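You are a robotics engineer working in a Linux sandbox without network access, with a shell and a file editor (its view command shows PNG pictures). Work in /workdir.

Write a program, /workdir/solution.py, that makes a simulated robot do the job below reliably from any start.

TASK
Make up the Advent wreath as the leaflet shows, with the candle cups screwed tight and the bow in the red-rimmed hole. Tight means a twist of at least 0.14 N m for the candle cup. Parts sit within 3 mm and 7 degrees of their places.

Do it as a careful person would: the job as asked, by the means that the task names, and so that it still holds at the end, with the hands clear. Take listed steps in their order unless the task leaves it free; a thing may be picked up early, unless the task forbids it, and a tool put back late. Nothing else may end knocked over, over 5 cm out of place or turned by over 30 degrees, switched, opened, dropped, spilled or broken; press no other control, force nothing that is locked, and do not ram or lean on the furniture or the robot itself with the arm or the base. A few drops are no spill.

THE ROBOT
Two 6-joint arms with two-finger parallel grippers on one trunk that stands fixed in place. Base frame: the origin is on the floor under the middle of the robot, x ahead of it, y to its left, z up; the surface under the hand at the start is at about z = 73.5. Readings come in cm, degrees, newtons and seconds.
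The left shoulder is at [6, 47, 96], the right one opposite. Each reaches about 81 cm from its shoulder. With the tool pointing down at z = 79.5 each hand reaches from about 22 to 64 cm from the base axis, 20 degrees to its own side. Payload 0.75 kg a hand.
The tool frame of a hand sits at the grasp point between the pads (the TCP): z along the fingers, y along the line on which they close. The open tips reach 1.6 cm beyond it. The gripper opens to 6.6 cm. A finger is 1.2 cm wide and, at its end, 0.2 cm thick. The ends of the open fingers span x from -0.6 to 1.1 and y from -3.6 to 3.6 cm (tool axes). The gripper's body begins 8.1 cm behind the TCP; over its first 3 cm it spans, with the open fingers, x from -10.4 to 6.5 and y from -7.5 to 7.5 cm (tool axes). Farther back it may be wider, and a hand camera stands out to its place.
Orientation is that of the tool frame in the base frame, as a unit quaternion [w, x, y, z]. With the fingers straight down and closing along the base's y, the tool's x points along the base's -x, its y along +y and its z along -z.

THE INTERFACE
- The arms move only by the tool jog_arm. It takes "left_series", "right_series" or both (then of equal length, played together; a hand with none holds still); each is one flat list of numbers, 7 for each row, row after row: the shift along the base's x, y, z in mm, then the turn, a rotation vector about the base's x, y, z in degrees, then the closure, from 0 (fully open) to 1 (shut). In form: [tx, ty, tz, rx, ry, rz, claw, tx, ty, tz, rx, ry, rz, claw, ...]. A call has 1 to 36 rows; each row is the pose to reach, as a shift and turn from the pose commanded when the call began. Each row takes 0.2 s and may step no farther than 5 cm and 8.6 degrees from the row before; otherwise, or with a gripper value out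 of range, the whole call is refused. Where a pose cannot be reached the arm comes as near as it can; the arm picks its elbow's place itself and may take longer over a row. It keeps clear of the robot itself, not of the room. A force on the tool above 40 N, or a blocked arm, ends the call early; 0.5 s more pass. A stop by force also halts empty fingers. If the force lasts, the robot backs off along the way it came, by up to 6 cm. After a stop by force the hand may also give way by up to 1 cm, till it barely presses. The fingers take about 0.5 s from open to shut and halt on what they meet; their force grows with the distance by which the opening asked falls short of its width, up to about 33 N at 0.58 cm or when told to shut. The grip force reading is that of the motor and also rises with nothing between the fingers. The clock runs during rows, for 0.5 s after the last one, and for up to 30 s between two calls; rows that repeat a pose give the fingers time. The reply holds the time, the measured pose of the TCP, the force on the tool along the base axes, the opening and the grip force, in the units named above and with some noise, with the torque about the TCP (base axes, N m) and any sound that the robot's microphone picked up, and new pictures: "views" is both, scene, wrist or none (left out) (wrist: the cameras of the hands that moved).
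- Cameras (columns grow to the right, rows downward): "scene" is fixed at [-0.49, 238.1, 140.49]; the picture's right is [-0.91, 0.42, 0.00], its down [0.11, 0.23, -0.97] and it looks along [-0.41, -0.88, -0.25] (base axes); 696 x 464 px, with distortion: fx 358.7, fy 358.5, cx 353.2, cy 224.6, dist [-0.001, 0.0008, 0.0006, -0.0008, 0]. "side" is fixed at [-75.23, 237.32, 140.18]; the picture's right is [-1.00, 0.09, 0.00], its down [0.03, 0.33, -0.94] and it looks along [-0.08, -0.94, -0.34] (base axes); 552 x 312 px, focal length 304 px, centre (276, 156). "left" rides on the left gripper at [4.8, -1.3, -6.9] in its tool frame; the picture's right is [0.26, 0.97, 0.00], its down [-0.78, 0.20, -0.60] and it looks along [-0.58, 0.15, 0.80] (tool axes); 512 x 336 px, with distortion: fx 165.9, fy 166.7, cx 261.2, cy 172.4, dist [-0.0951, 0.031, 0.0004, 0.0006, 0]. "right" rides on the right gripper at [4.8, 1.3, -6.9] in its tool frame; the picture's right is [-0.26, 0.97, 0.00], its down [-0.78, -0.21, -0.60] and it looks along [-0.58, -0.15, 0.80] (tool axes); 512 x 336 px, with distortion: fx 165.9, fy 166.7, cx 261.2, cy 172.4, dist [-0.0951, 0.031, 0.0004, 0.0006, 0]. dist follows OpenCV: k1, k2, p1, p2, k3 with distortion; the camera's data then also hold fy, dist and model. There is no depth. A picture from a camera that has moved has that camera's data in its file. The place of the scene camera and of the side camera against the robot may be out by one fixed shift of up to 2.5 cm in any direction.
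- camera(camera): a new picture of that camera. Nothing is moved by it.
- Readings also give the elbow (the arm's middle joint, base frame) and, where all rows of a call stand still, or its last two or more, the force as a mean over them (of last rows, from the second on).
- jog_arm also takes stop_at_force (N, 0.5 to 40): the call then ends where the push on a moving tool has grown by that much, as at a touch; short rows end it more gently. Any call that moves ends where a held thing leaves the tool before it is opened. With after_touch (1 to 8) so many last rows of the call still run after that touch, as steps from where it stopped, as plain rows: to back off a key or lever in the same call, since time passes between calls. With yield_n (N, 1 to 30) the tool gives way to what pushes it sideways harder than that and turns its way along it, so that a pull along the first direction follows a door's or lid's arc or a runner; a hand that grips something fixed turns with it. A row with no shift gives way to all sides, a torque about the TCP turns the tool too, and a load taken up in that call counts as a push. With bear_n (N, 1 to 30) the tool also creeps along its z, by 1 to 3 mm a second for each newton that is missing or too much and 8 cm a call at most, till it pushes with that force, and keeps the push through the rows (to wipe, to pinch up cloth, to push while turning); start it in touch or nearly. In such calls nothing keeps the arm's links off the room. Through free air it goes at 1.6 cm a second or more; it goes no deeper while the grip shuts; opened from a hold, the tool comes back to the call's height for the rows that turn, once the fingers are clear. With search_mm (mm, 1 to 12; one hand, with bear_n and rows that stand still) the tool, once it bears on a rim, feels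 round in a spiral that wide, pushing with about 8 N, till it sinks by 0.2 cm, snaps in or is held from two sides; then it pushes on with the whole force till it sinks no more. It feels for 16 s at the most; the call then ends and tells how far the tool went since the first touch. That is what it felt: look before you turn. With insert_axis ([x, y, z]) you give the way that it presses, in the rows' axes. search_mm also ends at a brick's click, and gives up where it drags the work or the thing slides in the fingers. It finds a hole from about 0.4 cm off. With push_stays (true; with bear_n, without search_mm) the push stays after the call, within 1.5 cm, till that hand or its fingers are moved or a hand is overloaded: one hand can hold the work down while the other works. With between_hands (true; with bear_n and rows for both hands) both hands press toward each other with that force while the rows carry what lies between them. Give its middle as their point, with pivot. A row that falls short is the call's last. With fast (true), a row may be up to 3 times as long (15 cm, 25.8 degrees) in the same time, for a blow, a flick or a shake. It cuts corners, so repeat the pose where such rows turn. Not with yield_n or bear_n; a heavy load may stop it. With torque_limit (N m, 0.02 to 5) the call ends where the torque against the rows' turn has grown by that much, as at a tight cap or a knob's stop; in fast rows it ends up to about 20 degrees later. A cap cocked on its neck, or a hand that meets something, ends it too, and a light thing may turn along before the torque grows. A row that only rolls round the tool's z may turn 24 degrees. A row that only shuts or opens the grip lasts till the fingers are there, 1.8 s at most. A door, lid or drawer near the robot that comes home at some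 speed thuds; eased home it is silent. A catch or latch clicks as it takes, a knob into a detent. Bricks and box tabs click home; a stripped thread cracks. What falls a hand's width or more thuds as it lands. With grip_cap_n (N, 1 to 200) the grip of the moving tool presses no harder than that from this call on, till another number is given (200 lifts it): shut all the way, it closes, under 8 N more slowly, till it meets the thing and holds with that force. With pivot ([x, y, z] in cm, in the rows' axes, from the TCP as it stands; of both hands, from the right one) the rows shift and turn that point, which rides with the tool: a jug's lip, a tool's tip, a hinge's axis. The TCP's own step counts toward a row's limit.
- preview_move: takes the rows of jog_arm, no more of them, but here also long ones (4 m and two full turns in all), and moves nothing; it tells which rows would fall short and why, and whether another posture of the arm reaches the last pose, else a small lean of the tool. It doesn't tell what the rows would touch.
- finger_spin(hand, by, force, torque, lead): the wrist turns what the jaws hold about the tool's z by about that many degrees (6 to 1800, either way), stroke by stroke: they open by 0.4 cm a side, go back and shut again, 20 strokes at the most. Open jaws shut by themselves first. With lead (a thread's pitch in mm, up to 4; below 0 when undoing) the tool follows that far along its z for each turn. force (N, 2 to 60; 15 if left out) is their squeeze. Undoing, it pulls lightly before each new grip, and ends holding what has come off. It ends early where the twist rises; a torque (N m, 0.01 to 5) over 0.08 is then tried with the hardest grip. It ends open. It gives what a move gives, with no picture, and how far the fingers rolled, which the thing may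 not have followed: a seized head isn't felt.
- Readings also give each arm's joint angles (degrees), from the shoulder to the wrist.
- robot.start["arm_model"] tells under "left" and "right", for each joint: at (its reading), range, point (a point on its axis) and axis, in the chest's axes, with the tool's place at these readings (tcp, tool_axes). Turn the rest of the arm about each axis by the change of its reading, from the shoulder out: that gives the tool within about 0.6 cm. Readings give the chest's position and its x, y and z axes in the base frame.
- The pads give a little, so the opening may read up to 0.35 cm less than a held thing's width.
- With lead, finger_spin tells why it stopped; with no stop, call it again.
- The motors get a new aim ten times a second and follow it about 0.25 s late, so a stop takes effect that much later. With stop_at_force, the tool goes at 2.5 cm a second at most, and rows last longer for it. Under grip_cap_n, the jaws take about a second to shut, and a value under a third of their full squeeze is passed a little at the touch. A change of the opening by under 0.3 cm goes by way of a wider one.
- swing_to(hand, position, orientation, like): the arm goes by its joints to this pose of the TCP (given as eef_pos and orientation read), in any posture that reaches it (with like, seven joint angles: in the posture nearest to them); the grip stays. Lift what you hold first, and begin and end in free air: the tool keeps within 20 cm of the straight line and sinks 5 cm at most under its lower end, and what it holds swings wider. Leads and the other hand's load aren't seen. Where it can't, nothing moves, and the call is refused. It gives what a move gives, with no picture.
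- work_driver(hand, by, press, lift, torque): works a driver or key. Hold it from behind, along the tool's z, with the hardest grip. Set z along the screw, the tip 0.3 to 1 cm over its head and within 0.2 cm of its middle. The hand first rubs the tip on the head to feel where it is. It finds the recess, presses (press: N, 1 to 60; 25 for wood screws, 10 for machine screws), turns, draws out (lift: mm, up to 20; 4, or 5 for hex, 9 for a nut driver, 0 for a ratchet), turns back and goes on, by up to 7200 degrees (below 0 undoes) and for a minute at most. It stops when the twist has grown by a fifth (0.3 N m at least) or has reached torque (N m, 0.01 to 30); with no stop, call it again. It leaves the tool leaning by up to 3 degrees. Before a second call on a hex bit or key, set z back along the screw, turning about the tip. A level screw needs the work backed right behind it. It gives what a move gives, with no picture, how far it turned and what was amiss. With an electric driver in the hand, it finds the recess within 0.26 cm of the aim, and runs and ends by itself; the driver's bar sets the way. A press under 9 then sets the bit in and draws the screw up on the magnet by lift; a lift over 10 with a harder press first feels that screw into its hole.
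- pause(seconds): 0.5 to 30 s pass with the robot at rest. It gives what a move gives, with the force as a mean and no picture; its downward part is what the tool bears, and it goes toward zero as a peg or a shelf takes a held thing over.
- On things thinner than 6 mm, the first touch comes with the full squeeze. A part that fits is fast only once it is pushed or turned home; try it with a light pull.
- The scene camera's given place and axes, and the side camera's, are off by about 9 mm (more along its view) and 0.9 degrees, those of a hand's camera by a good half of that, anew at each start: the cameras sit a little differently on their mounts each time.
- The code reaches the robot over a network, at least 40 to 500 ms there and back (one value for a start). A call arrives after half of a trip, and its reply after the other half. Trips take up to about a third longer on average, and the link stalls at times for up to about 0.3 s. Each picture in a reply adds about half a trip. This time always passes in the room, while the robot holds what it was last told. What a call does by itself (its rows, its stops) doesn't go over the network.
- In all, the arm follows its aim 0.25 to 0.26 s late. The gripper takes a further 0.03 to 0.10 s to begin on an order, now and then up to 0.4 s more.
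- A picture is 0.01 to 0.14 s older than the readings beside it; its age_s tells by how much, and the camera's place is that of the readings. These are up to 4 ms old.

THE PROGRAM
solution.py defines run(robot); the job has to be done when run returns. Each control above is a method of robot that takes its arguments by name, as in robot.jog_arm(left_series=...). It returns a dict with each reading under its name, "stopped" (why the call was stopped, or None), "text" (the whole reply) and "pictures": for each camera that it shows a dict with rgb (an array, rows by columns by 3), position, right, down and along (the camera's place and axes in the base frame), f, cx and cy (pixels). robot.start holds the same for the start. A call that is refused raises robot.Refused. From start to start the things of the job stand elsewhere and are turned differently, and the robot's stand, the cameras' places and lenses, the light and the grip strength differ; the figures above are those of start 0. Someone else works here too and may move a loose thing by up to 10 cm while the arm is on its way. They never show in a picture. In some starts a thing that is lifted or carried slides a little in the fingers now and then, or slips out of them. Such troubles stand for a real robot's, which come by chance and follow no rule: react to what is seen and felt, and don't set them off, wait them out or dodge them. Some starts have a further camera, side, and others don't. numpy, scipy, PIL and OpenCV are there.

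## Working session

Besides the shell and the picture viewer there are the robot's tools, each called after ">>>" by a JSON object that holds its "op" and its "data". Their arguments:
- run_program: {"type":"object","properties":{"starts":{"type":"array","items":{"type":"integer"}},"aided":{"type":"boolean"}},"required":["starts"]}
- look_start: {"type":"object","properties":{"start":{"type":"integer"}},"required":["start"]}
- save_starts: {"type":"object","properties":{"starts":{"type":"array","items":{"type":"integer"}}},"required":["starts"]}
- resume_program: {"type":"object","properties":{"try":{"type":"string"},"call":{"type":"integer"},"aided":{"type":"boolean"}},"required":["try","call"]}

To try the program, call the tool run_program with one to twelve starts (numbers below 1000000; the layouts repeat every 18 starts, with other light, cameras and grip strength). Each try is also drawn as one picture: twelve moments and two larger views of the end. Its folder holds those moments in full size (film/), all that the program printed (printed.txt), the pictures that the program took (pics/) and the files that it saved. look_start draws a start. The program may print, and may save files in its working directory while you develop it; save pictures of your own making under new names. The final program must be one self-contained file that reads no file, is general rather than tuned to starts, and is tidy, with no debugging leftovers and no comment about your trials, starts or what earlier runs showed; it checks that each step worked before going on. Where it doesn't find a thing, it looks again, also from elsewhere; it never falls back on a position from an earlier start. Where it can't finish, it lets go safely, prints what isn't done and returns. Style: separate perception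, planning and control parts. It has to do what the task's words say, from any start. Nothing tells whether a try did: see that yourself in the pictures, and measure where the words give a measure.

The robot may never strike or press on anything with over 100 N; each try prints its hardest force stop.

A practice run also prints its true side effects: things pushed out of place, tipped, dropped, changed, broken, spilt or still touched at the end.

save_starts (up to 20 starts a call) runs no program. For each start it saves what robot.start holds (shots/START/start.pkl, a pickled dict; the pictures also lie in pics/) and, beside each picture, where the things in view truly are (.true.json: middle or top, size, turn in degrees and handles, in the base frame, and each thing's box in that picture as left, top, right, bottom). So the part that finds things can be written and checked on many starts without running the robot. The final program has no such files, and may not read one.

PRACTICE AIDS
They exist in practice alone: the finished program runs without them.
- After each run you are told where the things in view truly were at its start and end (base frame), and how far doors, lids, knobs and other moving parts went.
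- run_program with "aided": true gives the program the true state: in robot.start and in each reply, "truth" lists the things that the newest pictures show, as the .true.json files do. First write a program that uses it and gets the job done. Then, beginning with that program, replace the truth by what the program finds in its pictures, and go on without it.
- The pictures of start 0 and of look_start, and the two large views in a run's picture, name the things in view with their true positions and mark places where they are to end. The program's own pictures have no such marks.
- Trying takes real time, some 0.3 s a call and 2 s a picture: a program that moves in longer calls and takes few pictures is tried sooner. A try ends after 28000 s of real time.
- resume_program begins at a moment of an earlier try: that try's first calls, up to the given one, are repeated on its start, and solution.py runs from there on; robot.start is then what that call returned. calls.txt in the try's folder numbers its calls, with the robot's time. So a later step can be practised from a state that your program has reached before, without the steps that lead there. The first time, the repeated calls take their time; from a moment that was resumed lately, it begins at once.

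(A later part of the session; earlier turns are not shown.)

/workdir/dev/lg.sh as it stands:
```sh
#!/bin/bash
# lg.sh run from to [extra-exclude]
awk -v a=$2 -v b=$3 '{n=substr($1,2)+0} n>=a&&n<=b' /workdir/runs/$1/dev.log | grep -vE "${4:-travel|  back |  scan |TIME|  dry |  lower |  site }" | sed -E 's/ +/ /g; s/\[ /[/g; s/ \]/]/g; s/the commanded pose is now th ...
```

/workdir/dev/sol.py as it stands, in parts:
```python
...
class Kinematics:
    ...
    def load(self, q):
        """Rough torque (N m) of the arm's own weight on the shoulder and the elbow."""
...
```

View /tmp/w/a.png

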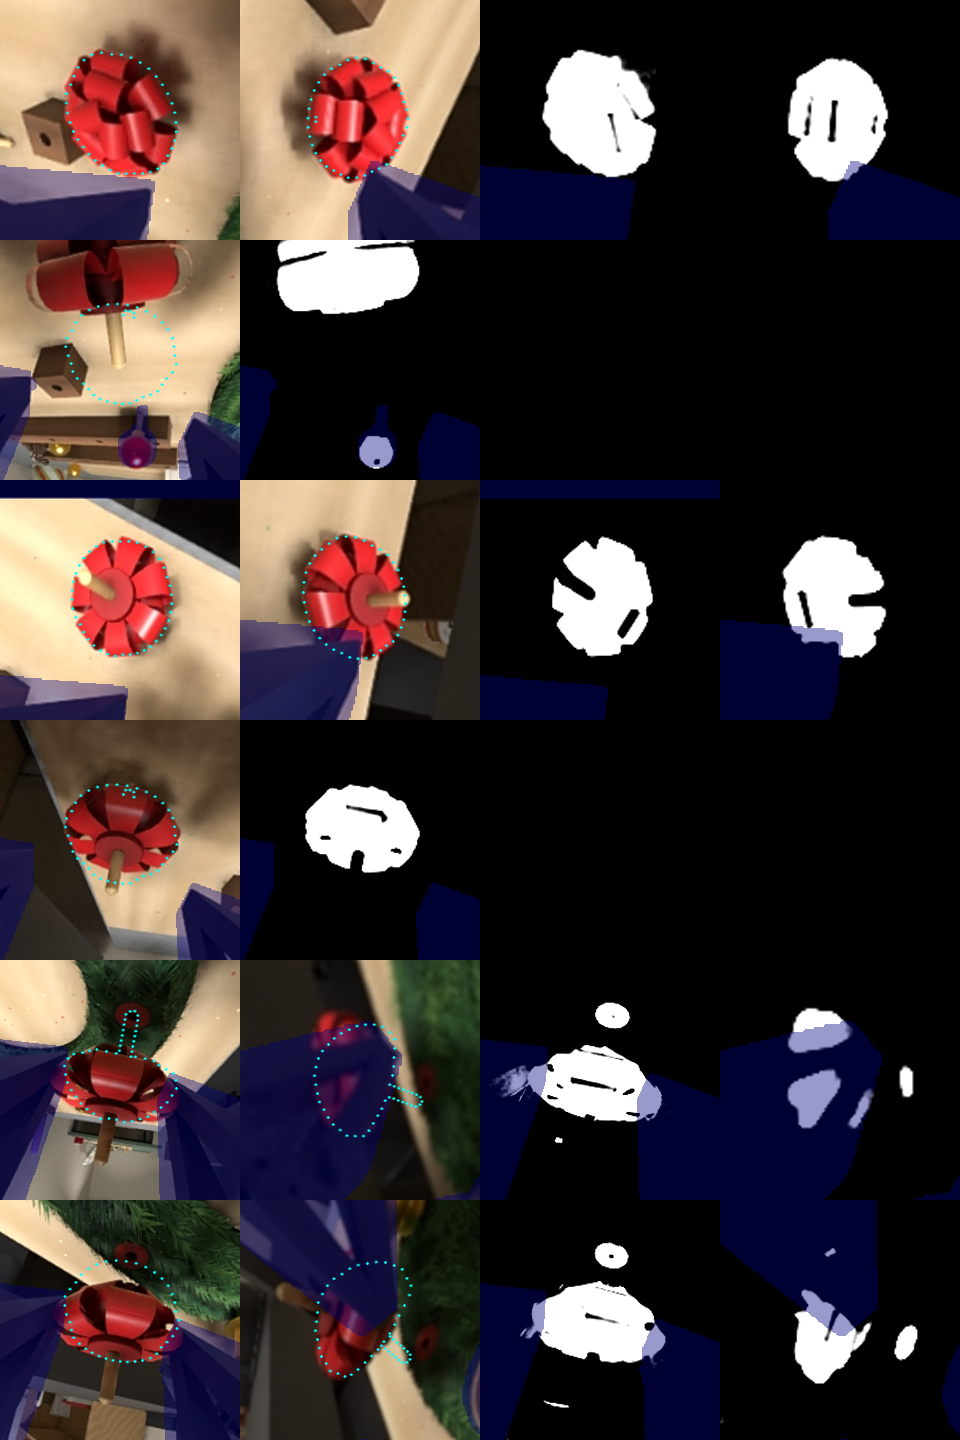

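```bash
cd /workdir/dev; W=230 bash lg.sh 028_start55 819 940 "  back |  scan |TIME"; grep -h -i bow ../shots/1/pics/*.true.json | head -3; python3 - <<'E'
import json,glob
for s in range(18):
    seen=set()
    for f in glob.glob(f'/workdir/shots/{s}/pics/*.true.json'):
        T=json.load(open(f)); T=T['things'] if isinstance(T,dict) else T
        for t in T:
            if 'bow' in t['name'] and not seen: seen.add(1); print(s,{k:v for k,v in t.items() if k in('centre','size','yaw','tilt','name')})
E
```

```text
[819] confirm [-0.06 0.12 0.01] 0.59 None None #104
[819] STEP 4 cone 
[820] travel left 1 [27. -21. 118. 0. 83. 27.] [0.2 0.3 -0.1 0. -0.1 0.4] 
[821] travel right 1 [6. 21. 107. 31. 43. -105.] [-0.7 0.1 0. 0.4 0.1 -0.7] 
[822] travel right 1 [35. 49. 64. -19. 86. -137.] [0.6 0.5 -1. 0.2 1. 0.2] 
[822] inspect cone [50.43 -34.11 75.79] [-0.05 -0.06 -0.16] 97 0.65 #105
[822] rival gold [0.03 0.19 -0.08] 65 73 0.47 0.58 
[822] move right 11.30 0.15 [0.2 0. 0.9] [-1. 0. -0.] [28.56 -9.39 75.93] 
[824] travel right 1 [14. 29. 98. 5. 47. 144.] [-0. -0.1 0.1 -0.3 0.2 -0.2] 
[824] pregrasp [-0.04 -0.04 0.02] 0.78 #106
[826] at [0.03 0.04 -0.08] [-8.2 -2.2 2.5] 
[827] gap 2.85 33.30 
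[829] in hand [0.05 0.01 -0.08] 3.33 0.73 #107
[831] travel right 2 [58. 34. 91. 2. 61. 11.] [-0. 0.1 -0. -0. 0.1 0.1] 
[833] lower 0.25 0.31 [28.6 -9.17 77.25] [-0.4 0.3 1.2] 2.85 
[834] lower 0.50 0.49 [28.63 -9.15 77.08] [0. 0.9 3.7] 2.85 
[835] lower 0.75 0.80 [28.62 -9.18 76.76] [0.7 0.6 2.5] 2.85 
[836] lower 1.00 1.06 [28.66 -9.18 76.51] [0.6 0.7 3.] 2.85 
[837] lower 1.25 1.06 [28.66 -9.19 76.51] [0.3 0.7 7.4] 2.85 
[838] lower 1.50 1.06 [28.67 -9.18 76.5] [-1.1 -0.7 12.] 2.85 
[841] STEP 4 cone 
[842] travel right 1 [27. -21. 118. 0. 83. 27.] [0.3 0.4 -0.2 -0.2 -0.3 0.4] 
[843] travel left 1 [66. 33. 86. -3. 35. 18.] [0.4 -0.3 0.5 -0.5 0.1 0.6] 
[844] travel left 1 [57. 53. 49. 32. 72. -135.] [-0.1 0.6 -1.4 -0.4 1.2 0.6] 
[844] inspect cone [28.33 -9.34 76.09] [-0.13 0.03 0.16] 95 0.69 #108
[844] move left 5.00 0.15 [0.2 0. 0.92] [-0.92 0. -0.39] None 
[846] travel left 2 [60. 45. 76. 35. 43. 80.] [-0. -0. -0.1 -0.3 0.2 0.6] 
[846] pregrasp [-0.08 -0.07 0.01] 0.70 #109
[848] at [-0.1 -0.05 -0.01] [-4.8 10.4 4.4] 
[849] gap 2.92 32.80 
[853] travel left 2 [24. 32. 123. 133. 48. -160.] [0.4 -0.5 0.2 0.1 -1.1 0.2] 
[854] travel right 1 [60. 59. 44. -26. 46. 66.] [0.4 -0.8 1.7 -0.2 -0.6 0.3] 
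[856] site [-0.06 -0.01 -0.05] [0.03 0.01 0.03] [0.87 0.94] [41.39 5.71 77.4] -1.03 #110
[856] held foot [-0.02 0.03 0.06] tilt 1.40 q 0.63 offset [-0.07 0.01 -0.04] #111
[857] dry [-0.3 0.83 1.18] 
[858] dry [-1.8 -0.18 0.09] 
[859] dry [0.04 -0.9 -0.28] 
[860] landed [0.23 -1.32 -2.45] [-5. 3. 5.] 
[861] swayed [2.7 0.22 -3.32] [-4.4 2.3 7.5] 
[863] site [-0.04 0. -0.05] [0.04 -0.01 0.04] [0.85 0.9] [41.39 5.69 77.4] -0.92 #112
[863] held foot [-0.07 0.17 -0.] tilt 3.90 q 0.67 offset [-0.04 0.01 -0.05] #113
[864] travel left 1 [20. 35. 120. 122. 55. -157.] [0.1 -0. 0.1 -0.2 -0.1 -0.] 
[866] site [-0.12 -0.03 -0.09] [0.02 -0.02 0.01] [0.86 0.9] [41.39 5.74 77.4] -1.20 #114
[866] held foot [-0.01 -0.03 0.02] tilt 1.00 q 0.72 offset [-0.13 -0.02 -0.08] #115
[867] dry [0.7 0.02 -0.5] 
[868] landed [0.66 0.06 -2.34] [-6.1 2.7 5.5] 
[869] !! heard: thud / stops so far: 1, the hardest at 48 N / stopped in row 1 (left hand): the force on the tool passed its limit at 48 N ;  
[869] TROUBLE Trouble('stopped in row 1 (left hand): the force on the tool passed its limit at 48 N ; ') 
[872] travel right 1 [27. -21. 118. 0. 83. 27.] [-0.1 -0.2 -0.3 -0.1 0.2 -0.1] 
[873] in hand [0.08 0.19 -0.13] 38.54 -0.07 #116
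[874] !! stops so far: 1, the hardest at 48 N / stopped in row 9 (left hand): the held thing left the tool;  
[874] TROUBLE Trouble('stopped in row 9 (left hand): the held thing left the tool; ') 
[877] travel left 1 [49. 32. 67. -5. 93. -18.] [-0. -0.5 2.1 -0.4 -1.5 0.9] 
[878] travel left 1 [53. -2. 125. -7. 43. -47.] [0.4 0.3 0.5 -0.7 -0.1 1.7] 
[879] travel left 1 [64. 51. 45. -8. 109. -39.] [0.2 -0.3 1.3 -0.1 -0.8 -0.] 
[880] travel left 1 [36. 32. 74. 3. 75. -142.] [-0.3 -0.2 0.4 0.1 -0.5 0.5] 
[881] travel left 1 [60. 50. 47. -21. 100. -117.] [0.2 0. -0.2 0.2 0.3 0.] 
[882] travel left 1 [27. -21. 118. 0. 83. 27.] [-0.3 0.3 0.2 0. -0.3 -0.5] 
[882] recheck bow [-0.7 -1.46 0.53] 1.00 -0.15 
[882] search [37.46 12.23 87.16] 5 Counter() #117
[882] STEP 4 cone 
[883] travel left 1 [41. 54. 54. -26. 110. 61.] [0.1 -0.9 1.9 0.1 -1.3 0.3] 
[885] travel left 2 [-1. 19. 126. 65. 54. 119.] [-0.3 0.3 0.1 0.3 0. -0.9] 
[885] inspect cone [43.54 27.88 75.96] [-0.09 0.08 0.01] 118 0.79 #118
[885] move left 6.80 0.15 [0.2 0. 0.89] [-0.97 0. 0.26] [38.39 5.74 75.93] 
[887] travel left 2 [29. 35. 89. -5. 68. -18.] [-0.2 0.2 -0.4 0. 0.6 -0.1] 
[887] pregrasp [0.01 -0.02 0.] 0.69 #119
[889] at [0.04 0.01 -0.04] [2.2 -1.3 2.7] 
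[890] gap 2.85 33.10 
[892] in hand [0.02 -0.03 -0.08] 0.55 0.72 #120
[894] travel left 2 [48. 50. 60. 9. 78. -134.] [-0.1 0.2 -0.3 -0. 0.2 -0.3] 
[896] lower 0.25 0.22 [38.28 5.59 77.62] [-0.6 0.6 5.9] 2.83 
[897] lower 0.50 0.45 [38.25 5.54 77.39] [-1.8 2.4 5.1] 2.83 
[898] lower 0.75 0.62 [38.2 5.52 77.22] [-3.3 3.3 6.] 2.83 
[899] lower 1.00 0.82 [38.2 5.52 77.02] [0.1 -0.2 5.9] 2.83 
[900] lower 1.25 0.84 [38.19 5.5 77.] [-0.2 2.1 9.6] 2.83 
[903] STEP 4 cone 
[904] travel left 1 [36. 42. 73. 39. 65. -143.] [-0.1 0. -0.2 -0.5 -0. 0.2] 
[905] travel left 1 [56. 24. 101. -1. 37. -35.] [0.2 -0.1 0.1 0.1 -0.4 -0.3] 
[905] inspect cone [38.16 5.4 76.02] [-0.11 -0.13 0.09] 110 0.80 #121
[905] move left 7.30 0.15 [0.2 0. 0.92] [-0.92 0. -0.39] None 
[906] travel left 1 [69. 37. 98. -63. 46. -67.] [-0.1 -0.2 0.2 0.3 -0.3 -0.] 
[906] pregrasp [0.02 -0.12 0.02] 0.92 #122
[908] at [-0.11 -0.16 0.16] [-4. 8.8 6.8] 
[909] gap 2.87 32.50 
[912] travel left 2 [59. 53. 75. -64. 86. 129.] [0.1 0. -0.4 0.4 0.3 -0.4] 
[913] travel right 1 [42. 53. 53. 50. 39. -86.] [-0. 0.3 -0.7 -0.5 0.7 0.2] 
[915] site [-0.07 -0.04 -0.11] [0.04 0.02 0.01] [-0.05 0.15] [39.76 3.23 77.4] -0.97 #123
[917] travel right 2 [37. 49. 63. 64. 50. -101.] [0.2 -0.3 0.6 0.4 -0.1 -0.2] 
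[919] site [-0.06 -0.06 -0.17] [-0.05 -0.11 -0.19] [0.14 0.14] [39.32 2.42 77.4] -5.70 #124
[922] travel right 2 [27. -21. 118. 0. 83. 27.] [0.5 -0.3 0.4 -0.1 -0.4 0.5] 
[923] travel left 1 [27. -21. 118. 0. 83. 27.] [0.1 0.2 -0.3 -0.2 0.2 0.3] 
[924] travel right 1 [47. 26. 86. 30. 52. 47.] [0.5 0.1 0.4 -0.1 -0.7 0.3] 
[925] travel right 1 [28. 37. 68. 30. 77. 66.] [-0.3 -0.2 0.4 -0.1 -0.2 0.1] 
[926] travel right 1 [40. 46. 64. 40. 73. 88.] [0.3 0.4 -0.4 0.1 -0.1 -0.1] 
[927] travel right 1 [65. 32. 76. 10. 74. 85.] [-0.1 0. -0.2 0.2 0.2 -0.1] 
[928] travel right 1 [48. 24. 82. 4. 69. -28.] [-0.3 0. -0.1 0.3 0. 0.1] 
[929] travel right 1 [67. 56. 33. 6. 73. 80.] [0.2 0.5 -0.9 0.4 0.8 -0.4] 
[930] travel right 1 [40. 42. 58. 5. 62. 136.] [-0.3 0.7 -1.4 -0.4 0.9 -0.1] 
[931] travel right 1 [52. 41. 61. 23. 64. 125.] [0.6 -0.1 0.1 -0.3 -0.4 0.5] 
[932] travel right 1 [81. 28. 82. -21. 70. 78.] [-0. -0.1 0. 0. -0.2 0.2] 
[934] travel right 2 [3. 34. 92. 54. 67. 36.] [0. 0.1 0.2 0. -0.6 -0.2] 
[934] wreath [31.59 7.45 77.4] -6.37 #125
[935] travel right 1 [27. -21. 118. 0. 83. 27.] [0.5 0.5 -0.4 0.3 0.5 0.4] 
[936] travel left 1 [17. 41. 101. 65. 80. -142.] [-0.1 -0.1 0.3 -0.1 -0.1 -0.1] 
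[937] travel right 1 [54. 58. 50. 39. 55. -148.] [0.2 -0.4 0.9 -0.3 -0.5 0.2] 
[939] site [-0. 0.04 -0.07] [-0.02 -0.04 -0.05] [0.83 0.92] [31.45 7.61 77.4] -6.59 #126
[939] held foot [0.34 -0.02 0.11] tilt 5.10 q 0.73 offset [-0.01 0.03 -0.08] #127
[940] travel left 1 [17. 42. 99. 64. 81. -136.] [-0.2 0.2 -0.4 -0.3 0.1 -0.2] 
{"time_s": 0.0, "things": [{"name": "pink candle", "centre": [53.6, 31.2, 81.2], "size": [2.2, 2.2, 13.0], "yaw": -90.0, "tilt": 0, "foot_top_z": [74.7, 87.7], "box": [262, 148, 276, 184]}, {"name": "purple candle", "centre": [53.6, 42.4, 81.2], "size": [2.2, 2.2, 13.0], "yaw": -90.0, "tilt": 0, "foot_top_z": [74.7, 87.7], "box": [301, 155, 317, 188]}, {"name": "purple candle", "centre": [53.6, 36.8, 81.2], "size": [2.2, 2.2, 13.0], "yaw": -90.0, "tilt": 0, "foot_top_z": [74.7, 87.7], "box": [282, 152, 299, 187]}, {"name": "purple candle", "centre": [53.6, 25.6, 81.2], "size": [2.2, 2.2, 13.0], "yaw": -90.0, "tilt": 0, "foot_top_z": [74.7, 87.7], "box": [241, 144, 250, 181]}, {"name": "pine cone pick", "centre": [50.0, -34.3, 75.9], "size": [3.1, 3.1, 6.4], "yaw": 135.0, "tilt": 94, "foot_top_z": [73.8, 78.0]}, {"name": "pine cone pick", "centre": [54.4, -38.3, 75.6], "size": [3.1, 3.1, 6.4], "yaw": 63.0, "tilt": 51, "foot_top_z": [72.1, 79.1]}, {"name": "pine cone pick", "centre": [58.4, -40.1, 75.0], "size": [3.1, 3.1, 6.4], "yaw": 35.0, "tilt": 96, "foot_top_z": [72.8, 77.3]}, {"name": "pine cone pick", "centre": [44.0, -38.2, 75.7], "size": [3.1, 3.1, 6.4], "yaw": 61.0, "tilt": 50, "foot_top_z": [71.9, 79.4]}, {"name": "red bauble pick", "centre": [36.4, -28.3, 75.6], "size": [3.2, 3.2, 5.8], "yaw": 164.0, "tilt": 71, "foot_top_z": [72.5, 78.7]}, {"name": "red bauble pick", "centre": [42.2, -16.4, 77.3], "size": [3.2, 3.2, 5.8], "yaw": -5.0, "tilt":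 3, "foot_top_z": [74.3, 80.2], "box": [-67, 16, 12, 60]}, {"name": "gold bauble pick", "centre": [47.8, -30.5, 75.6], "size": [3.2, 3.2, 5.8], "yaw": -62.0, "tilt": 70, "foot_top_z": [72.9, 78.2]}, {"name": "bow pick", "centre": [30.9, -14.5, 77.0], "size": [5.5, 5.4, 5.2], "yaw": 78.0, "tilt": 0, "foot_top_z": [74.4, 79.6]}, {"name": "candle cup", "centre": [50.7, 50.8, 75.3], "size": [3.8, 3.8, 3.3], "yaw": 111.0, "tilt": 52, "foot_top_z": [72.4, 78.2], "box": [327, 145, 342, 159]}, {"name": "candle cup", "centre": [26.3, 42.5, 76.0], "size": [3.8, 3.8, 3.3], "yaw": 174.0, "tilt": 0, "foot_top_z": [74.4, 77.7], "box": [350, 29, 375, 55]}, {"name": "candle cup", "centre": [26.9, 34.6, 76.0], "size": [3.8, 3.8, 3.3], "yaw": 126.0, "tilt": 0, "foot_top_z": [74.4, 77.7], "box": [312, 18, 336, 45]}, {"name": "candle cup", "centre": [44.1, 46.7, 76.0], "size": [3.8, 3.8, 3.3], "yaw": 79.0, "tilt": 0, "foot_top_z": [74.4, 77.7], "box": [326, 122, 343, 139]}]}
{"time_s": 0.0, "things": [{"name": "pink candle", "centre": [53.6, 31.2, 81.2], "size": [2.2, 2.2, 13.0], "yaw": -90.0, "tilt": 0, "foot_top_z": [74.7, 87.7], "box": [450, 126, 547, 156]}, {"name": "purple candle", "centre": [53.6, 42.4, 81.2], "size": [2.2, 2.2, 13.0], "yaw": -90.0, "tilt": 0, "foot_top_z": [74.7, 87.7], "box": [519, 106, 569, 127]}, {"name": "purple candle", "centre": [53.6, 36.8, 81.2], "size": [2.2, 2.2, 13.0], "yaw": -90.0, "tilt": 0, "foot_top_z": [74.7, 87.7], "box": [480, 116, 568, 146]}, {"name": "purple candle", "centre": [53.6, 25.6, 81.2], "size": [2.2, 2.2, 13.0], "yaw": -90.0, "tilt": 0, "foot_top_z": [74.7, 87.7], "box": [423, 137, 482, 157]}, {"name": "pine cone pick", "centre": [50.0, -34.3, 75.9], "size": [3.1, 3.1, 6.4], "yaw": 135.0, "tilt": 94, "foot_top_z": [73.8, 78.0]}, {"name":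 "pine cone pick", "centre": [54.4, -38.3, 75.6], "size": [3.1, 3.1, 6.4], "yaw": 63.0, "tilt": 51, "foot_top_z": [72.1, 79.1]}, {"name": "pine cone pick", "centre": [58.4, -40.1, 75.0], "size": [3.1, 3.1, 6.4], "yaw": 35.0, "tilt": 96, "foot_top_z": [72.8, 77.3]}, {"name": "pine cone pick", "centre": [44.0, -38.2, 75.7], "size": [3.1, 3.1, 6.4], "yaw": 61.0, "tilt": 50, "foot_top_z": [71.9, 79.4], "box": [154, 173, 167, 186]}, {"name": "red bauble pick", "centre": [36.4, -28.3, 75.6], "size": [3.2, 3.2, 5.8], "yaw": 164.0, "tilt": 71, "foot_top_z": [72.5, 78.7], "box": [163, 134, 189, 151]}, {"name": "red bauble pick", "centre": [42.2, -16.4, 77.3], "size": [3.2, 3.2, 5.8], "yaw": -5.0, "tilt": 3, "foot_top_z": [74.3, 80.2], "box": [229, 144, 245, 162]}, {"name": "gold bauble pick", "centre": [47.8, -30.5, 75.6], "size": [3.2, 3.2, 5.8], "yaw": -62.0, "tilt": 70, "foot_top_z": [72.9, 78.2]}, {"name": "bow pick", "centre": [30.9, -14.5, 77.0], "size": [5.5, 5.4, 5.2], "yaw": 78.0, "tilt": 0, "foot_top_z": [74.4, 79.6], "box": [206, 76, 239, 110]}, {"name": "candle cup", "centre": [50.7, 50.8, 75.3], "size": [3.8, 3.8, 3.3], "yaw": 111.0, "tilt": 52, "foot_top_z": [72.4, 78.2]}, {"name": "candle cup", "centre": [26.3, 42.5, 76.0], "size": [3.8, 3.8, 3.3], "yaw": 174.0, "tilt": 0, "foot_top_z": [74.4, 77.7]}, {"name": "candle cup", "centre": [26.9, 34.6, 76.0], "size": [3.8, 3.8, 3.3], "yaw": 126.0, "tilt": 0, "foot_top_z": [74.4, 77.7]}, {"name": "candle cup", "centre": [44.1, 46.7, 76.0], "size": [3.8, 3.8, 3.3], "yaw": 79.0, "tilt": 0, "foot_top_z": [74.4, 77.7]}]}
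{"time_s": 0.0, "things": [{"name": "pink candle", "centre": [53.6, 31.2, 81.2], "size": [2.2, 2.2, 13.0], "yaw": -90.0, "tilt": 0, "foot_top_z": [74.7, 87.7], "box": [130, 259, 139, 279]}, {"name": "purple candle", "centre": [53.6, 42.4, 81.2], "size": [2.2, 2.2, 13.0], "yaw": -90.0, "tilt": 0, "foot_top_z": [74.7, 87.7], "box": [140, 273, 150, 293]}, {"name": "purple candle", "centre": [53.6, 36.8, 81.2], "size": [2.2, 2.2, 13.0], "yaw": -90.0, "tilt": 0, "foot_top_z": [74.7, 87.7], "box": [134, 267, 143, 286]}, {"name": "purple candle", "centre": [53.6, 25.6, 81.2], "size": [2.2, 2.2, 13.0], "yaw": -90.0, "tilt": 0, "foot_top_z": [74.7, 87.7], "box": [126, 253, 135, 273]}, {"name": "pine cone pick", "centre": [50.0, -34.3, 75.9], "size": [3.1, 3.1, 6.4], "yaw": 135.0, "tilt": 94, "foot_top_z": [73.8, 78.0], "box": [101, 209, 108, 215]}, {"name": "pine cone pick", "centre": [54.4, -38.3, 75.6], "size": [3.1, 3.1, 6.4], "yaw": 63.0, "tilt": 51, "foot_top_z": [72.1, 79.1], "box": [91, 210, 97, 215]}, {"name": "pine cone pick", "centre": [58.4, -40.1, 75.0], "size": [3.1, 3.1, 6.4], "yaw": 35.0, "tilt": 96, "foot_top_z": [72.8, 77.3], "box": [82, 212, 89, 217]}, {"name": "pine cone pick", "centre": [44.0, -38.2, 75.7], "size": [3.1, 3.1, 6.4], "yaw": 61.0, "tilt": 50, "foot_top_z": [71.9, 79.4]}, {"name": "red bauble pick", "centre": [36.4, -28.3, 75.6], "size": [3.2, 3.2, 5.8], "yaw": 164.0, "tilt": 71, "foot_top_z": [72.5, 78.7], "box": [129, 205, 135, 212]}, {"name": "red bauble pick", "centre": [42.2, -16.4, 77.3], "size": [3.2, 3.2, 5.8], "yaw": -5.0, "tilt": 3, "foot_top_z": [74.3, 80.2], "box": [124, 215, 130, 224]}, {"name": "gold bauble pick", "centre": [47.8, -30.5, 75.6], "size": [3.2, 3.2, 5.8], "yaw": -62.0, "tilt": 70, "foot_top_z": [72.9, 78.2], "box": [106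, 212, 115, 218]}, {"name": "bow pick", "centre": [30.9, -14.5, 77.0], "size": [5.5, 5.4, 5.2], "yaw": 78.0, "tilt": 0, "foot_top_z": [74.4, 79.6], "box": [145, 210, 156, 217]}, {"name": "candle cup", "centre": [50.7, 50.8, 75.3], "size": [3.8, 3.8, 3.3], "yaw": 111.0, "tilt": 52, "foot_top_z": [72.4, 78.2], "box": [158, 296, 166, 304]}, {"name": "candle cup", "centre": [26.3, 42.5, 76.0], "size": [3.8, 3.8, 3.3], "yaw": 174.0, "tilt": 0, "foot_top_z": [74.4, 77.7], "box": [200, 261, 208, 269]}, {"name": "candle cup", "centre": [26.9, 34.6, 76.0], "size": [3.8, 3.8, 3.3], "yaw": 126.0, "tilt": 0, "foot_top_z": [74.4, 77.7], "box": [192, 253, 199, 261]}, {"name": "candle cup", "centre": [44.1, 46.7, 76.0], "size": [3.8, 3.8, 3.3], "yaw": 79.0, "tilt": 0, "foot_top_z": [74.4, 77.7], "box": [168, 283, 177, 291]}]}
0 {'name': 'bow pick', 'centre': [29.2, -33.8, 77.0], 'size': [5.5, 5.4, 5.2], 'yaw': 162.0, 'tilt': 0}
1 {'name': 'bow pick', 'centre': [30.9, -14.5, 77.0], 'size': [5.5, 5.4, 5.2], 'yaw': 78.0, 'tilt': 0}
2 {'name': 'bow pick', 'centre': [37.1, -23.5, 76.2], 'size': [5.5, 5.4, 5.2], 'yaw': -103.0, 'tilt': 48}
3 {'name': 'bow pick', 'centre': [35.4, -31.7, 76.2], 'size': [5.5, 5.4, 5.2], 'yaw': -62.0, 'tilt': 47}
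4 {'name': 'bow pick', 'centre': [29.3, -23.9, 76.2], 'size': [5.5, 5.4, 5.2], 'yaw': -31.0, 'tilt': 48}
5 {'name': 'bow pick', 'centre': [47.5, -22.0, 76.2], 'size': [5.5, 5.4, 5.2], 'yaw': -131.0, 'tilt': 47}
6 {'name': 'bow pick', 'centre': [27.1, -31.9, 77.0], 'size': [5.5, 5.4, 5.2], 'yaw': 74.0, 'tilt': 0}
7 {'name': 'bow pick', 'centre': [39.5, -22.1, 77.0], 'size': [5.5, 5.4, 5.2], 'yaw': 9.0, 'tilt': 0}
8 {'name': 'bow pick', 'centre': [27.5, -20.7, 77.0], 'size': [5.5, 5.4, 5.2], 'yaw': -31.0, 'tilt': 0}
9 {'name': 'bow pick', 'centre': [37.5, -28.5, 76.3], 'size': [5.5, 5.4, 5.2], 'yaw': -165.0, 'tilt': 47}
10 {'name': 'bow pick', 'centre': [32.9, -20.9, 77.0], 'size': [5.5, 5.4, 5.2], 'yaw': -23.0, 'tilt': 0}
11 {'name': 'bow pick', 'centre': [50.6, -35.9, 76.3], 'size': [5.5, 5.4, 5.2], 'yaw': -50.0, 'tilt': 47}
12 {'name': 'bow pick', 'centre': [27.6, -28.7, 77.0], 'size': [5.5, 5.4, 5.2], 'yaw': 145.0, 'tilt': 0}
13 {'name': 'bow pick', 'centre': [62.7, -25.4, 76.2], 'size': [5.5, 5.4, 5.2], 'yaw': -119.0, 'tilt': 47}
14 {'name': 'bow pick', 'centre': [27.6, -25.0, 77.0], 'size': [5.5, 5.4, 5.2], 'yaw': 179.0, 'tilt': 0}
15 {'name': 'bow pick', 'centre': [33.9, -36.2, 77.0], 'size': [5.5, 5.4, 5.2], 'yaw': -176.0, 'tilt': 0}
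16 {'name': 'bow pick', 'centre': [31.5, -45.7, 76.3], 'size': [5.5, 5.4, 5.2], 'yaw': 100.0, 'tilt': 47}
17 {'name': 'bow pick', 'centre': [46.3, -43.3, 77.0], 'size': [5.5, 5.4, 5.2], 'yaw': 177.0, 'tilt': 0}
```

```bash
cd /workdir; cat src/50_planning.py
```

```text
# ======================================================================
# Planning: grips, viewpoints and routes
# ======================================================================

OPEN = 6.6
# For each kind: heights to grip at, leans of the hand that show the camera its foot (the best first), the grip's
# force, the tilt at which it rests on the board, and how far it goes into its place.
Handling = collections.namedtuple("Handling", "heights leans squeeze rest depth")
PICK_LEANS = (45, 52, 38, 60, 67)
CANDLE_LEANS = (45, 35, 25, 55, 65)
HANDLING = {
    "cup": Handling((2.05, 2.25, 2.45), (0, 10, -10, 18, -18, 26, -26), 40, 0, 0.75),
    "bow": Handling((3.1,), PICK_LEANS, 40, 48, 2.2),
    "cone": Handling((3.55,), PICK_LEANS, 40, 93, 2.2),
    "gold": Handling((4.22,), PICK_LEANS, 20, 71, 2.2),
    "red": Handling((4.22,), PICK_LEANS, 20, 71, 2.2),
    "purple": Handling((5.5, 7, 8.5, 10), CANDLE_LEANS, 20, 0, 2.2),
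    "pink": Handling((5.5, 7, 8.5, 10), CANDLE_LEANS, 20, 0, 2.2),
}
CAMERA = np.array([4.8, 0.0, -6.9])
CUP_PAD = np.array([0.12, 0.0, 1.0])
SWING_GAP = 4.8
STAND_OFF = 4.5
Move = collections.namedtuple("Move", "cost side part grip pose goal")


def width_of(kind):
    shape = SHAPES[kind]
    return 2 * float(shape.radius(HANDLING[kind].heights[0] - shape.middle))


def opening(kind):
    return min(round(width_of(kind) + 1.1, 1), OPEN)


def way_out(axes):
    """The direction in which open fingers leave what lies between them."""
    return unit(UP - axes[..., 1] * axes[..., 2, 1, None] - axes[..., 2])


def lookout(kind, axes):
    """Where a part's foot waits, counted from its mouth, so that its own hand's camera sees that."""
    return 1.4 * UP - 2.0 * unit(axes[..., 0] * [1, 1, 0]) * (kind == "cup")


@functools.cache
def grips_for(kind, seating):
    """Ways to hold a part, as its pose in the tool frame, and a cost for each."""
    shape, handling = SHAPES[kind], HANDLING[kind]
    points, radii = hand_spheres(round(width_of(kind) + 0.7, 1))
    grips, costs = [], []
    leans = handling.leans if seating else range(-120, 121, 15)
    pads = [CUP_PAD] if kind == "cup" else [(0.15, 0, back) for back in (0, 0.45, 0.9)]
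    skews = (0,) if seating else (0, 25, -25, 45, -45) if kind in BAUBLES else (0, 15, -15) if kind in PICKS else (0,)
    for lean, aside, height, pad in itertools.product(leans, skews, handling.heights, pads):
        axis = about_y(lean) @ about(0, aside) @ -UP
        grip = Part(kind, pad + (shape.middle - height) * axis, axis)
        sight = grip.foot - 2 * axis - CAMERA
        if np.all(grip.distance(points) > radii - 0.1) and (not seating or sight[0] < 0.08 * sight[2]):
            grips.append(grip)
            costs.append(1.5 * (pad[2] - pads[0][2]) ** 2 + (height - handling.heights[0]) / (1 if kind == "cup" else 6)
                         + seating * abs(lean - leans[0]) / (10 if kind == "cup" else 40)
                         + abs(aside) / (40 if kind in BAUBLES else 8))
    return grips, np.array(costs)


class Planner:
    """Chooses hand poses that the arms reach in a good posture and clear of everything."""

    SPINS = np.arange(0, 360, 15)

    def __init__(self, arms, world):
        self.arms, self.world = arms, world
        self.leeway = 0.15
        self.alone = False
        self.shunned = []

    def body(self, side, q, gap, held=None):
        """Spheres round an arm, its hand and what that holds, for many postures."""
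        places, axes, joints, _ = self.arms.kinematics[side].chain(q)
        centres, radii = hand_spheres(round(gap, 1))
        if held is not None:
            centres, radii = (np.concatenate(pair) for pair in zip((centres, radii), held.spheres()))
        shares = np.linspace(0.2, 1, 5)[:, None]
        links = [joints[:, None, i] + shares * (joints[:, None, i + 1] - joints[:, None, i]) for i in (1, 2)]
        points = np.concatenate([places[:, None] + centres @ np.swapaxes(axes, 1, 2), *links], axis=1)
        return points, np.r_[radii, [5.0] * 5, [4.0] * 5]

    def arm_distance(self, side, points):
        """From an arm as it stands."""
        (theirs,), radii = self.body(side, self.arms.joints(side)[None], self.arms.gap(side), self.arms.held[side])
        distance = np.full(len(points), 50.0)
        near = np.all((points > theirs.min(axis=0) - 12) & (points < theirs.max(axis=0) + 12), axis=1)
        if near.any():
            distance[near] = (cdist(points[near], theirs) - radii).min(axis=1)
        return distance

    def clearance(self, side, q, gap, held=None, without=(), give=0.0):
        points, radii = self.body(side, q, gap, held)
        flat = points.reshape(-1, 3)
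        distance = self.world.distance(flat, without, give)
        if not self.alone:
            for sinking in (0, 4) if self.arms.held[other(side)] is not None else (0,):
                distance = np.minimum(distance, self.arm_distance(other(side), flat + sinking * UP) - 1.0)
        return (distance.reshape(len(q), -1) - radii).min(axis=1)

    def posture(self, side, q, margin=9.0):
        """A cost that keeps the arm from its limits and from a straight elbow or wrist."""
        cost = (1.5 * ramp(q[..., 2], 50, 24) + ramp(q[..., 2], 135, 160) + 1.5 * ramp(q[..., 4], 40, 18)
                + np.abs(q[..., 3]) / 120 + ramp(np.abs(q[..., 5]), 140, 175))
        allowed = (q[..., 2] > 24) & (q[..., 2] < 160) & (q[..., 4] > 18)
        return np.where(allowed & self.arms.kinematics[side].allows(q, margin), cost, np.inf)

    def joints(self, side, places, axes):
        return self.arms.kinematics[side].solutions(places, axes)[0]

    def work_cost(self, side, places, axes, gap, without):
        """Cost of many poses for taking or leaving a part, with the ways in and out."""
        back = way_out(axes)
        shifts = 0, 1.5 * back, STAND_OFF * back, 2.5 * UP, 5 * UP
        stations = [self.joints(side, places + shift, axes) for shift in shifts]
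        postures = np.array([self.posture(side, q) for q in stations])
        cost = np.where((axes[:, 2, 2] < -0.2) & np.isfinite(postures).all(axis=0), postures[0], np.inf)
        for place, turned in self.shunned:
            cost += 3 * ramp(norm(places - place), 7, 4) * ramp(np.sum(axes * turned, axis=(1, 2)), 2.3, 2.9)
        room = np.full(len(cost), 0.8)
        for q in stations:
            live = np.flatnonzero(np.isfinite(cost) & (room > -self.leeway))
            if len(live):
                room[live] = np.minimum(room[live], self.clearance(side, q[live], gap, None, without, 0.25))
        return np.where(room > -self.leeway, cost + 4 * (0.8 - room) ** 2, np.inf)

    def best_poses(self, side, part, grips, without=(), watch=None, like=None):
        """For each grip, the cost, place and axes of the best hand pose round a part; the camera may have to see a
        point, and the axes to stay like given ones."""
        own = frame(np.array([grip.axis for grip in grips]), [0.0, 1.0, 0.0])
        spins = self.SPINS if like is None else self.SPINS / 2 - 90
        start = frame(part.axis, None if like is None else like[:, 1])
        axes = ((start @ about_z(spins)) @ np.swapaxes(own, 1, 2)[:, None]).reshape(-1, 3, 3)
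        places = part.centre - apply(axes, np.repeat([grip.centre for grip in grips], len(spins), axis=0))
        cost = self.work_cost(side, places, axes, opening(part.kind), without)
        if like is not None:
            cost += np.tile(np.abs(spins) / 20 + 0.5 * (spins != 0), len(grips))
        elif watch is not None and part.kind == "cup":
            free = np.isfinite(cost).reshape(len(grips), -1)
            sweep = sum(np.cumprod([np.roll(free, way * step, axis=1) for step in (1, 2, 3)], axis=0).sum(axis=0)
                        for way in (1, -1))
            cost += 5 * ramp(sweep.ravel(), 6, 2)
        live = np.flatnonzero(np.isfinite(cost))
        if watch is not None and len(live):
            raised = places[live] + (HANDLING[part.kind].depth + 0.5) * UP
            elbows = self.joints(side, places[live], axes[live])[:, 2]
            waiting = self.posture(side, self.joints(side, raised + lookout(part.kind, axes[live]), axes[live]), 6)
            cost[live] += (6 * ramp(self.sight_room(raised + axes[live] @ CAMERA, watch), 0.6, 0.0)
                           + 6 * ramp(elbows, 44, 30) + np.where(np.isfinite(waiting), 0, np.inf))
        best = np.argmin(cost.reshape(len(grips), -1), axis=1) + len(spins) * np.arange(len(grips))
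        return cost[best], places[best], axes[best]

    def sight_room(self, cameras, target, arm=None, without=()):
        """How far the lines from cameras to a target stay from everything."""
        steps = np.linspace(2.2, norm(cameras - target), 12).T
        points = (target + steps[..., None] * unit(cameras - target)[:, None]).reshape(-1, 3)
        room = self.world.distance(points, without)
        if arm is not None:
            room = np.minimum(room, self.arm_distance(arm, points))
        return room.reshape(len(cameras), -1).min(axis=1)

    def seating(self, side, site, grips, like=None):
        """Best poses in which a hand leaves a part at its site."""
        kind = grips[0].kind
        seat = self.world.seat(site, kind)
        mouth = seat.foot + HANDLING[kind].depth * UP
        return self.best_poses(side, seat.moved(0.6 * (kind in PICKS) * UP, np.eye(3)), grips, (), mouth, like)

    def sweep(self, side, cup, pivot, axes):
        """Between which turns about a cup's axis a hand best works, with its pads on a pivot."""
        spins = np.arange(-180, 181, 5)
        turned = about_z(spins) @ axes
        q = self.joints(side, pivot - turned @ CUP_PAD, turned)
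        cost = np.minimum(self.posture(side, q), self.posture(side, q, 4) + 2)
        cost[:-1][np.abs(np.diff(q, axis=0)).max(axis=1) > 25] = np.inf
        live = np.flatnonzero(np.isfinite(cost))
        cost[live[self.clearance(side, q[live], SWING_GAP, None, (cup,)) < 0]] = np.inf
        cost[spins == 0] = min(cost[spins == 0], 2)
        runs, _ = ndimage.label(np.isfinite(cost))
        usable = np.flatnonzero(runs == runs[spins == 0])
        count = min(len(usable), 27)
        first = np.argmin(np.convolve(cost[usable] + np.abs(spins[usable]) / 200, np.ones(count), "valid"))
        return spins[usable[first]], spins[usable[first + count - 1]]

    def carry(self, side, part, grips, costs, goal=None):
        """The best move that takes a part with one of some grips, each with its further cost."""
        usable = np.flatnonzero(np.isfinite(costs))
        if not len(usable):
            return Move(np.inf, side, part, None, None, goal)
        cost, places, axes = self.best_poses(side, part, [grips[index] for index in usable], (part,))
        best = np.argmin(cost + costs[usable])
        return Move(cost[best] + costs[usable[best]], side, part, grips[usable[best]], (places[best], axes[best]), goal)

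    def rests(self, part):
        """Poses on the board, in or beside the wreath, in which a part may be put down for a new grip."""
        tilt = HANDLING[part.kind].rest
        spots = [(0, 0), (-3, 0), (0, 3.5), (0, -3.5), (3, 0), (-13, 15), (-13, -15), (-3, 21), (-3, -21)]
        for spot, azimuth in itertools.product(spots, range(0, 360, 45) if tilt else [0]):
            axis = heading(azimuth) * np.sin(tilt * RAD) + UP * np.cos(tilt * RAD)
            rest = Part(part.kind, [*(self.world.centre[:2] + spot), self.world.board + part.shape.depth(axis)], axis)
            points, radii = rest.spheres()
            points[:, 2] = self.world.board + 2.4
            if np.all(self.world.distance(points, (part,)) > np.minimum(radii + 1.0, 2.3)):
                yield rest

    def next_move(self, site, parts):
        """The best move of one of some parts to a site or, if none gets there, to where it can be gripped anew."""
        grips, costs = grips_for(parts[0].kind, True)
        at_site = {side: costs + self.seating(side, site, grips)[0] for side in SIDES}

        def direct(part):
            return min((self.carry(side, part, grips, at_site[side]) for side in SIDES), key=lambda move: move.cost)

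        best = min(map(direct, parts), key=lambda move: move.cost)
        if best.cost < (3.5 if parts[0].kind == "cup" else 8):
            return best
        any_grips, any_costs = grips_for(parts[0].kind, False)
        takes = [(side, part, *self.best_poses(side, part, any_grips, (part,))) for side in SIDES for part in parts]
        takes = sorted(takes, key=lambda take: np.min(take[2] + any_costs))[:3]
        onward = [(direct(rest).cost + norm(rest.centre - self.world.centre) / 15, rest)
                  for rest in self.rests(parts[0])]
        for further, rest in sorted(onward, key=lambda pair: pair[0]):
            for side, part, cost, places, axes in takes:
                usable = np.flatnonzero(further + 2.5 + cost + any_costs < best.cost)
                if len(usable):
                    total = further + 2.5 + (cost + any_costs)[usable] + self.best_poses(
                        side, rest, [any_grips[index] for index in usable], (part,))[0]
                    index = usable[np.argmin(total)]
                    if total.min() < best.cost:
                        best = Move(total.min(), side, part, any_grips[index], (places[index], axes[index]), rest)
        return best if np.isfinite(best.cost) else None

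    def regrip(self, cup):
        """The best move that grips a cup where it stands on its stud."""
        grips, costs = grips_for("cup", True)
        moves = []
        for side in SIDES:
            cost, places, axes = self.best_poses(side, cup, grips, (cup,), cup.centre + 3 * UP)
            best = np.argmin(cost + costs)
            moves.append(Move((cost + costs)[best], side, cup, grips[best], (places[best], axes[best]), None))
        best = min(moves, key=lambda move: move.cost)
        return best if np.isfinite(best.cost) else None

    def somewhere(self, side):
        """The handiest rest for what a hand holds, even one in which it won't stay."""
        held = self.arms.held[side].moved(*self.arms.pose(side))
        rests = list(self.rests(held))
        rests += [Part(held.kind, np.r_[rest.centre[:2], self.world.board + held.shape.depth(held.axis)], held.axis)
                  for rest in rests[::8]]
        costs = [self.best_poses(side, rest.moved(0.8 * UP, np.eye(3)), [self.arms.held[side]])[0][0]
                 + norm(rest.centre - self.world.centre) / 15 + abs(rest.tilt - HANDLING[held.kind].rest) / 10
                 for rest in rests]
        return rests[np.argmin(costs)] if rests else None

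    def outlooks(self, side, targets, sights, distances):
        """Postures, at random, whose camera sees targets from given directions clear of the fingers, with costs."""
        count = len(sights)
        ahead = -np.tan(RANDOM.uniform(6, 18, count) * RAD)
        rays = unit(np.c_[ahead, RANDOM.uniform(-0.3, 0.3, count), np.ones(count)])
        axes = frame(-sights, scatter(1, count)) @ np.swapaxes(frame(rays), 1, 2)
        cameras = targets + sights * distances[:, None]
        q = self.joints(side, cameras - axes @ self.arms.calibration.mount(side)[0], axes)
        cost = self.posture(side, q) + np.abs(q - self.arms.joints(side)).max(axis=1) / 150
        live = np.flatnonzero(np.isfinite(cost))
        if len(live):
            room = self.clearance(side, q[live], self.arms.coming_gap(side))
            cost[live] = np.where(room > 0.8, cost[live] + ramp(room, 2, 0.8), np.inf)
        return q, cameras, axes, np.nan_to_num(cost, nan=np.inf, posinf=np.inf)

    def vantage(self, side, target, distance, dislike, without=()):
        """The route to where a hand sees a target; dislike gives a cost to each direction from the target."""
        sights = unit(scatter(1, 20000))
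        sights = sights[sights[:, 2] > 0.25]
        sights = sights[RANDOM.choice(np.argsort(dislike(sights))[:len(sights) // 2], 7000)]
        distances = distance * RANDOM.uniform(1, 1.7, len(sights))
        q, cameras, _, cost = self.outlooks(side, target, sights, distances)
        cost = 0.5 * cost + dislike(sights) + 4 * (distances / distance - 1)
        live = np.argsort(cost)[:600]
        cost = cost[live] + 8 * ramp(self.sight_room(cameras[live], target, other(side), without), 0.7, 0.0)
        for _ in range(6):
            best = q[live[np.argmin(cost)]]
            route = self.try_route(side, best) if np.isfinite(cost.min()) else None
            if route is not None:
                return route
            cost[norm(q[live] - best) < 40] = np.inf
        return None

    def survey_pose(self, side, like, points, need, earlier):
        """The posture whose view, like a given one, adds most to earlier ones of what needs seeing; and how much."""
        count = 3000
        targets = points[RANDOM.choice(len(points), count, p=need / need.sum())] + scatter([6, 6, 0], count)
        sights = unit(UP + scatter([0.45, 0.45, 0], count))
        q, cameras, axes, cost = self.outlooks(side, targets, sights, RANDOM.uniform(20, 30, count))
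        live = np.argsort(cost)[:900]
        shown, sights = showing(like, points, cameras[live] - axes[live] @ CAMERA, axes[live])
        gain = np.nan_to_num(np.minimum(shown * novelty(sights, earlier), need).sum(axis=1) / (1 + 0.1 * cost[live]))
        return q[live[gain.argmax()]], gain.max()

    def escape(self, side):
        """A short shift that takes a hand away from whatever it is near; what it holds goes straight up."""
        (place, axes), held = self.arms.pose(side), self.arms.held[side]
        ways = [way_out(axes), UP, -axes[:, 2], unit(self.arms.kinematics[side].shoulder - place + 30 * UP)]

        def room(way):
            q = self.joints(side, place + np.outer([1.5, 3, STAND_OFF], way), axes)
            if np.isnan(q).any():
                return -np.inf
            return np.minimum(self.clearance(side, q, self.arms.gap(side), held), 0.5).sum()

        return STAND_OFF * (UP if held is not None and np.isfinite(room(UP)) else max(ways, key=room))

    def room_below(self, side):
        """How far a hand can go straight down with what it holds."""
        place, axes = self.arms.pose(side)
        q = self.joints(side, place - np.outer(np.arange(0.5, 30, 0.5), UP), axes)
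        room = self.clearance(side, np.nan_to_num(q), self.arms.gap(side), self.arms.held[side])
        return 0.5 * np.cumprod(self.arms.kinematics[side].allows(q) & (room > 0)).sum()

    def route(self, side, goal):
        """Postures between which an arm moves straight in its joints to reach a goal untouched, or None."""
        routes = (self.try_route(side, goal, room) for room in (1.5, 1.5, 1.0, 0.7, 0.5))
        return next((route for route in routes if route is not None), None)

    def try_route(self, side, goal, room=1.5):
        """A route over some postures drawn at random, which leaves so much room except near its ends."""
        arm, gap, held = self.arms.kinematics[side], self.arms.coming_gap(side), self.arms.held[side]
        ends = np.array([self.arms.joints(side), goal])
        places, axes = arm.forward(ends)
        ways = UP, -axes[..., 2], unit(arm.shoulder - places + 30 * UP)
        lifted = np.vstack([self.joints(side, places + length * way, axes) for way in ways for length in (4, 8, 14)])
        shares = RANDOM.uniform(0, 1, (60, 1))
        detours = RANDOM.normal([0, -12, 0, 0, 0, 0], [12, 12, 15, 10, 15, 10], (60, 6))
        between = ends[0] + shares * (ends[1] - ends[0]) + detours
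        nodes = np.vstack([lifted, between])
        nodes = np.vstack([ends, nodes[np.isfinite(self.posture(side, nodes))]])
        rooms = self.clearance(side, nodes, gap, held)

        def free(a, b):
            swept = np.abs(nodes[a] - nodes[b]) @ [1, 1, 0.8, 0.3, 0.4, 0.2]
            path = np.linspace(nodes[a], nodes[b], 3 + int(swept / 1.2))
            from_ends = norm(arm.forward(path)[0][:, None] - places)
            return np.all(self.clearance(side, path, gap, held) > np.minimum(
                room, (rooms[:2] - 0.25 + 0.25 * from_ends).min(axis=1)))

        lengths = 15 + norm((nodes[:, None] - nodes) * [1, 1, 1, 0.4, 0.5, 0.3])
        cramped = 2 + np.flatnonzero(rooms[2:] < room - 0.5)
        lengths[cramped] = lengths[:, cramped] = 0
        checked = set()
        for _ in range(400):
            distance, towards = dijkstra(lengths, indices=1, return_predecessors=True)
            if not np.isfinite(distance[0]):
                break
            way = [0]
            while way[-1] != 1:
                way.append(towards[way[-1]])
            for a, b in zip(way, way[1:]):
                if (a, b) not in checked and not free(a, b):
                    lengths[a, b] = lengths[b, a] = 0
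                    break
                checked.add((a, b))
            else:
                return nodes[way[1:]]
        return None
```

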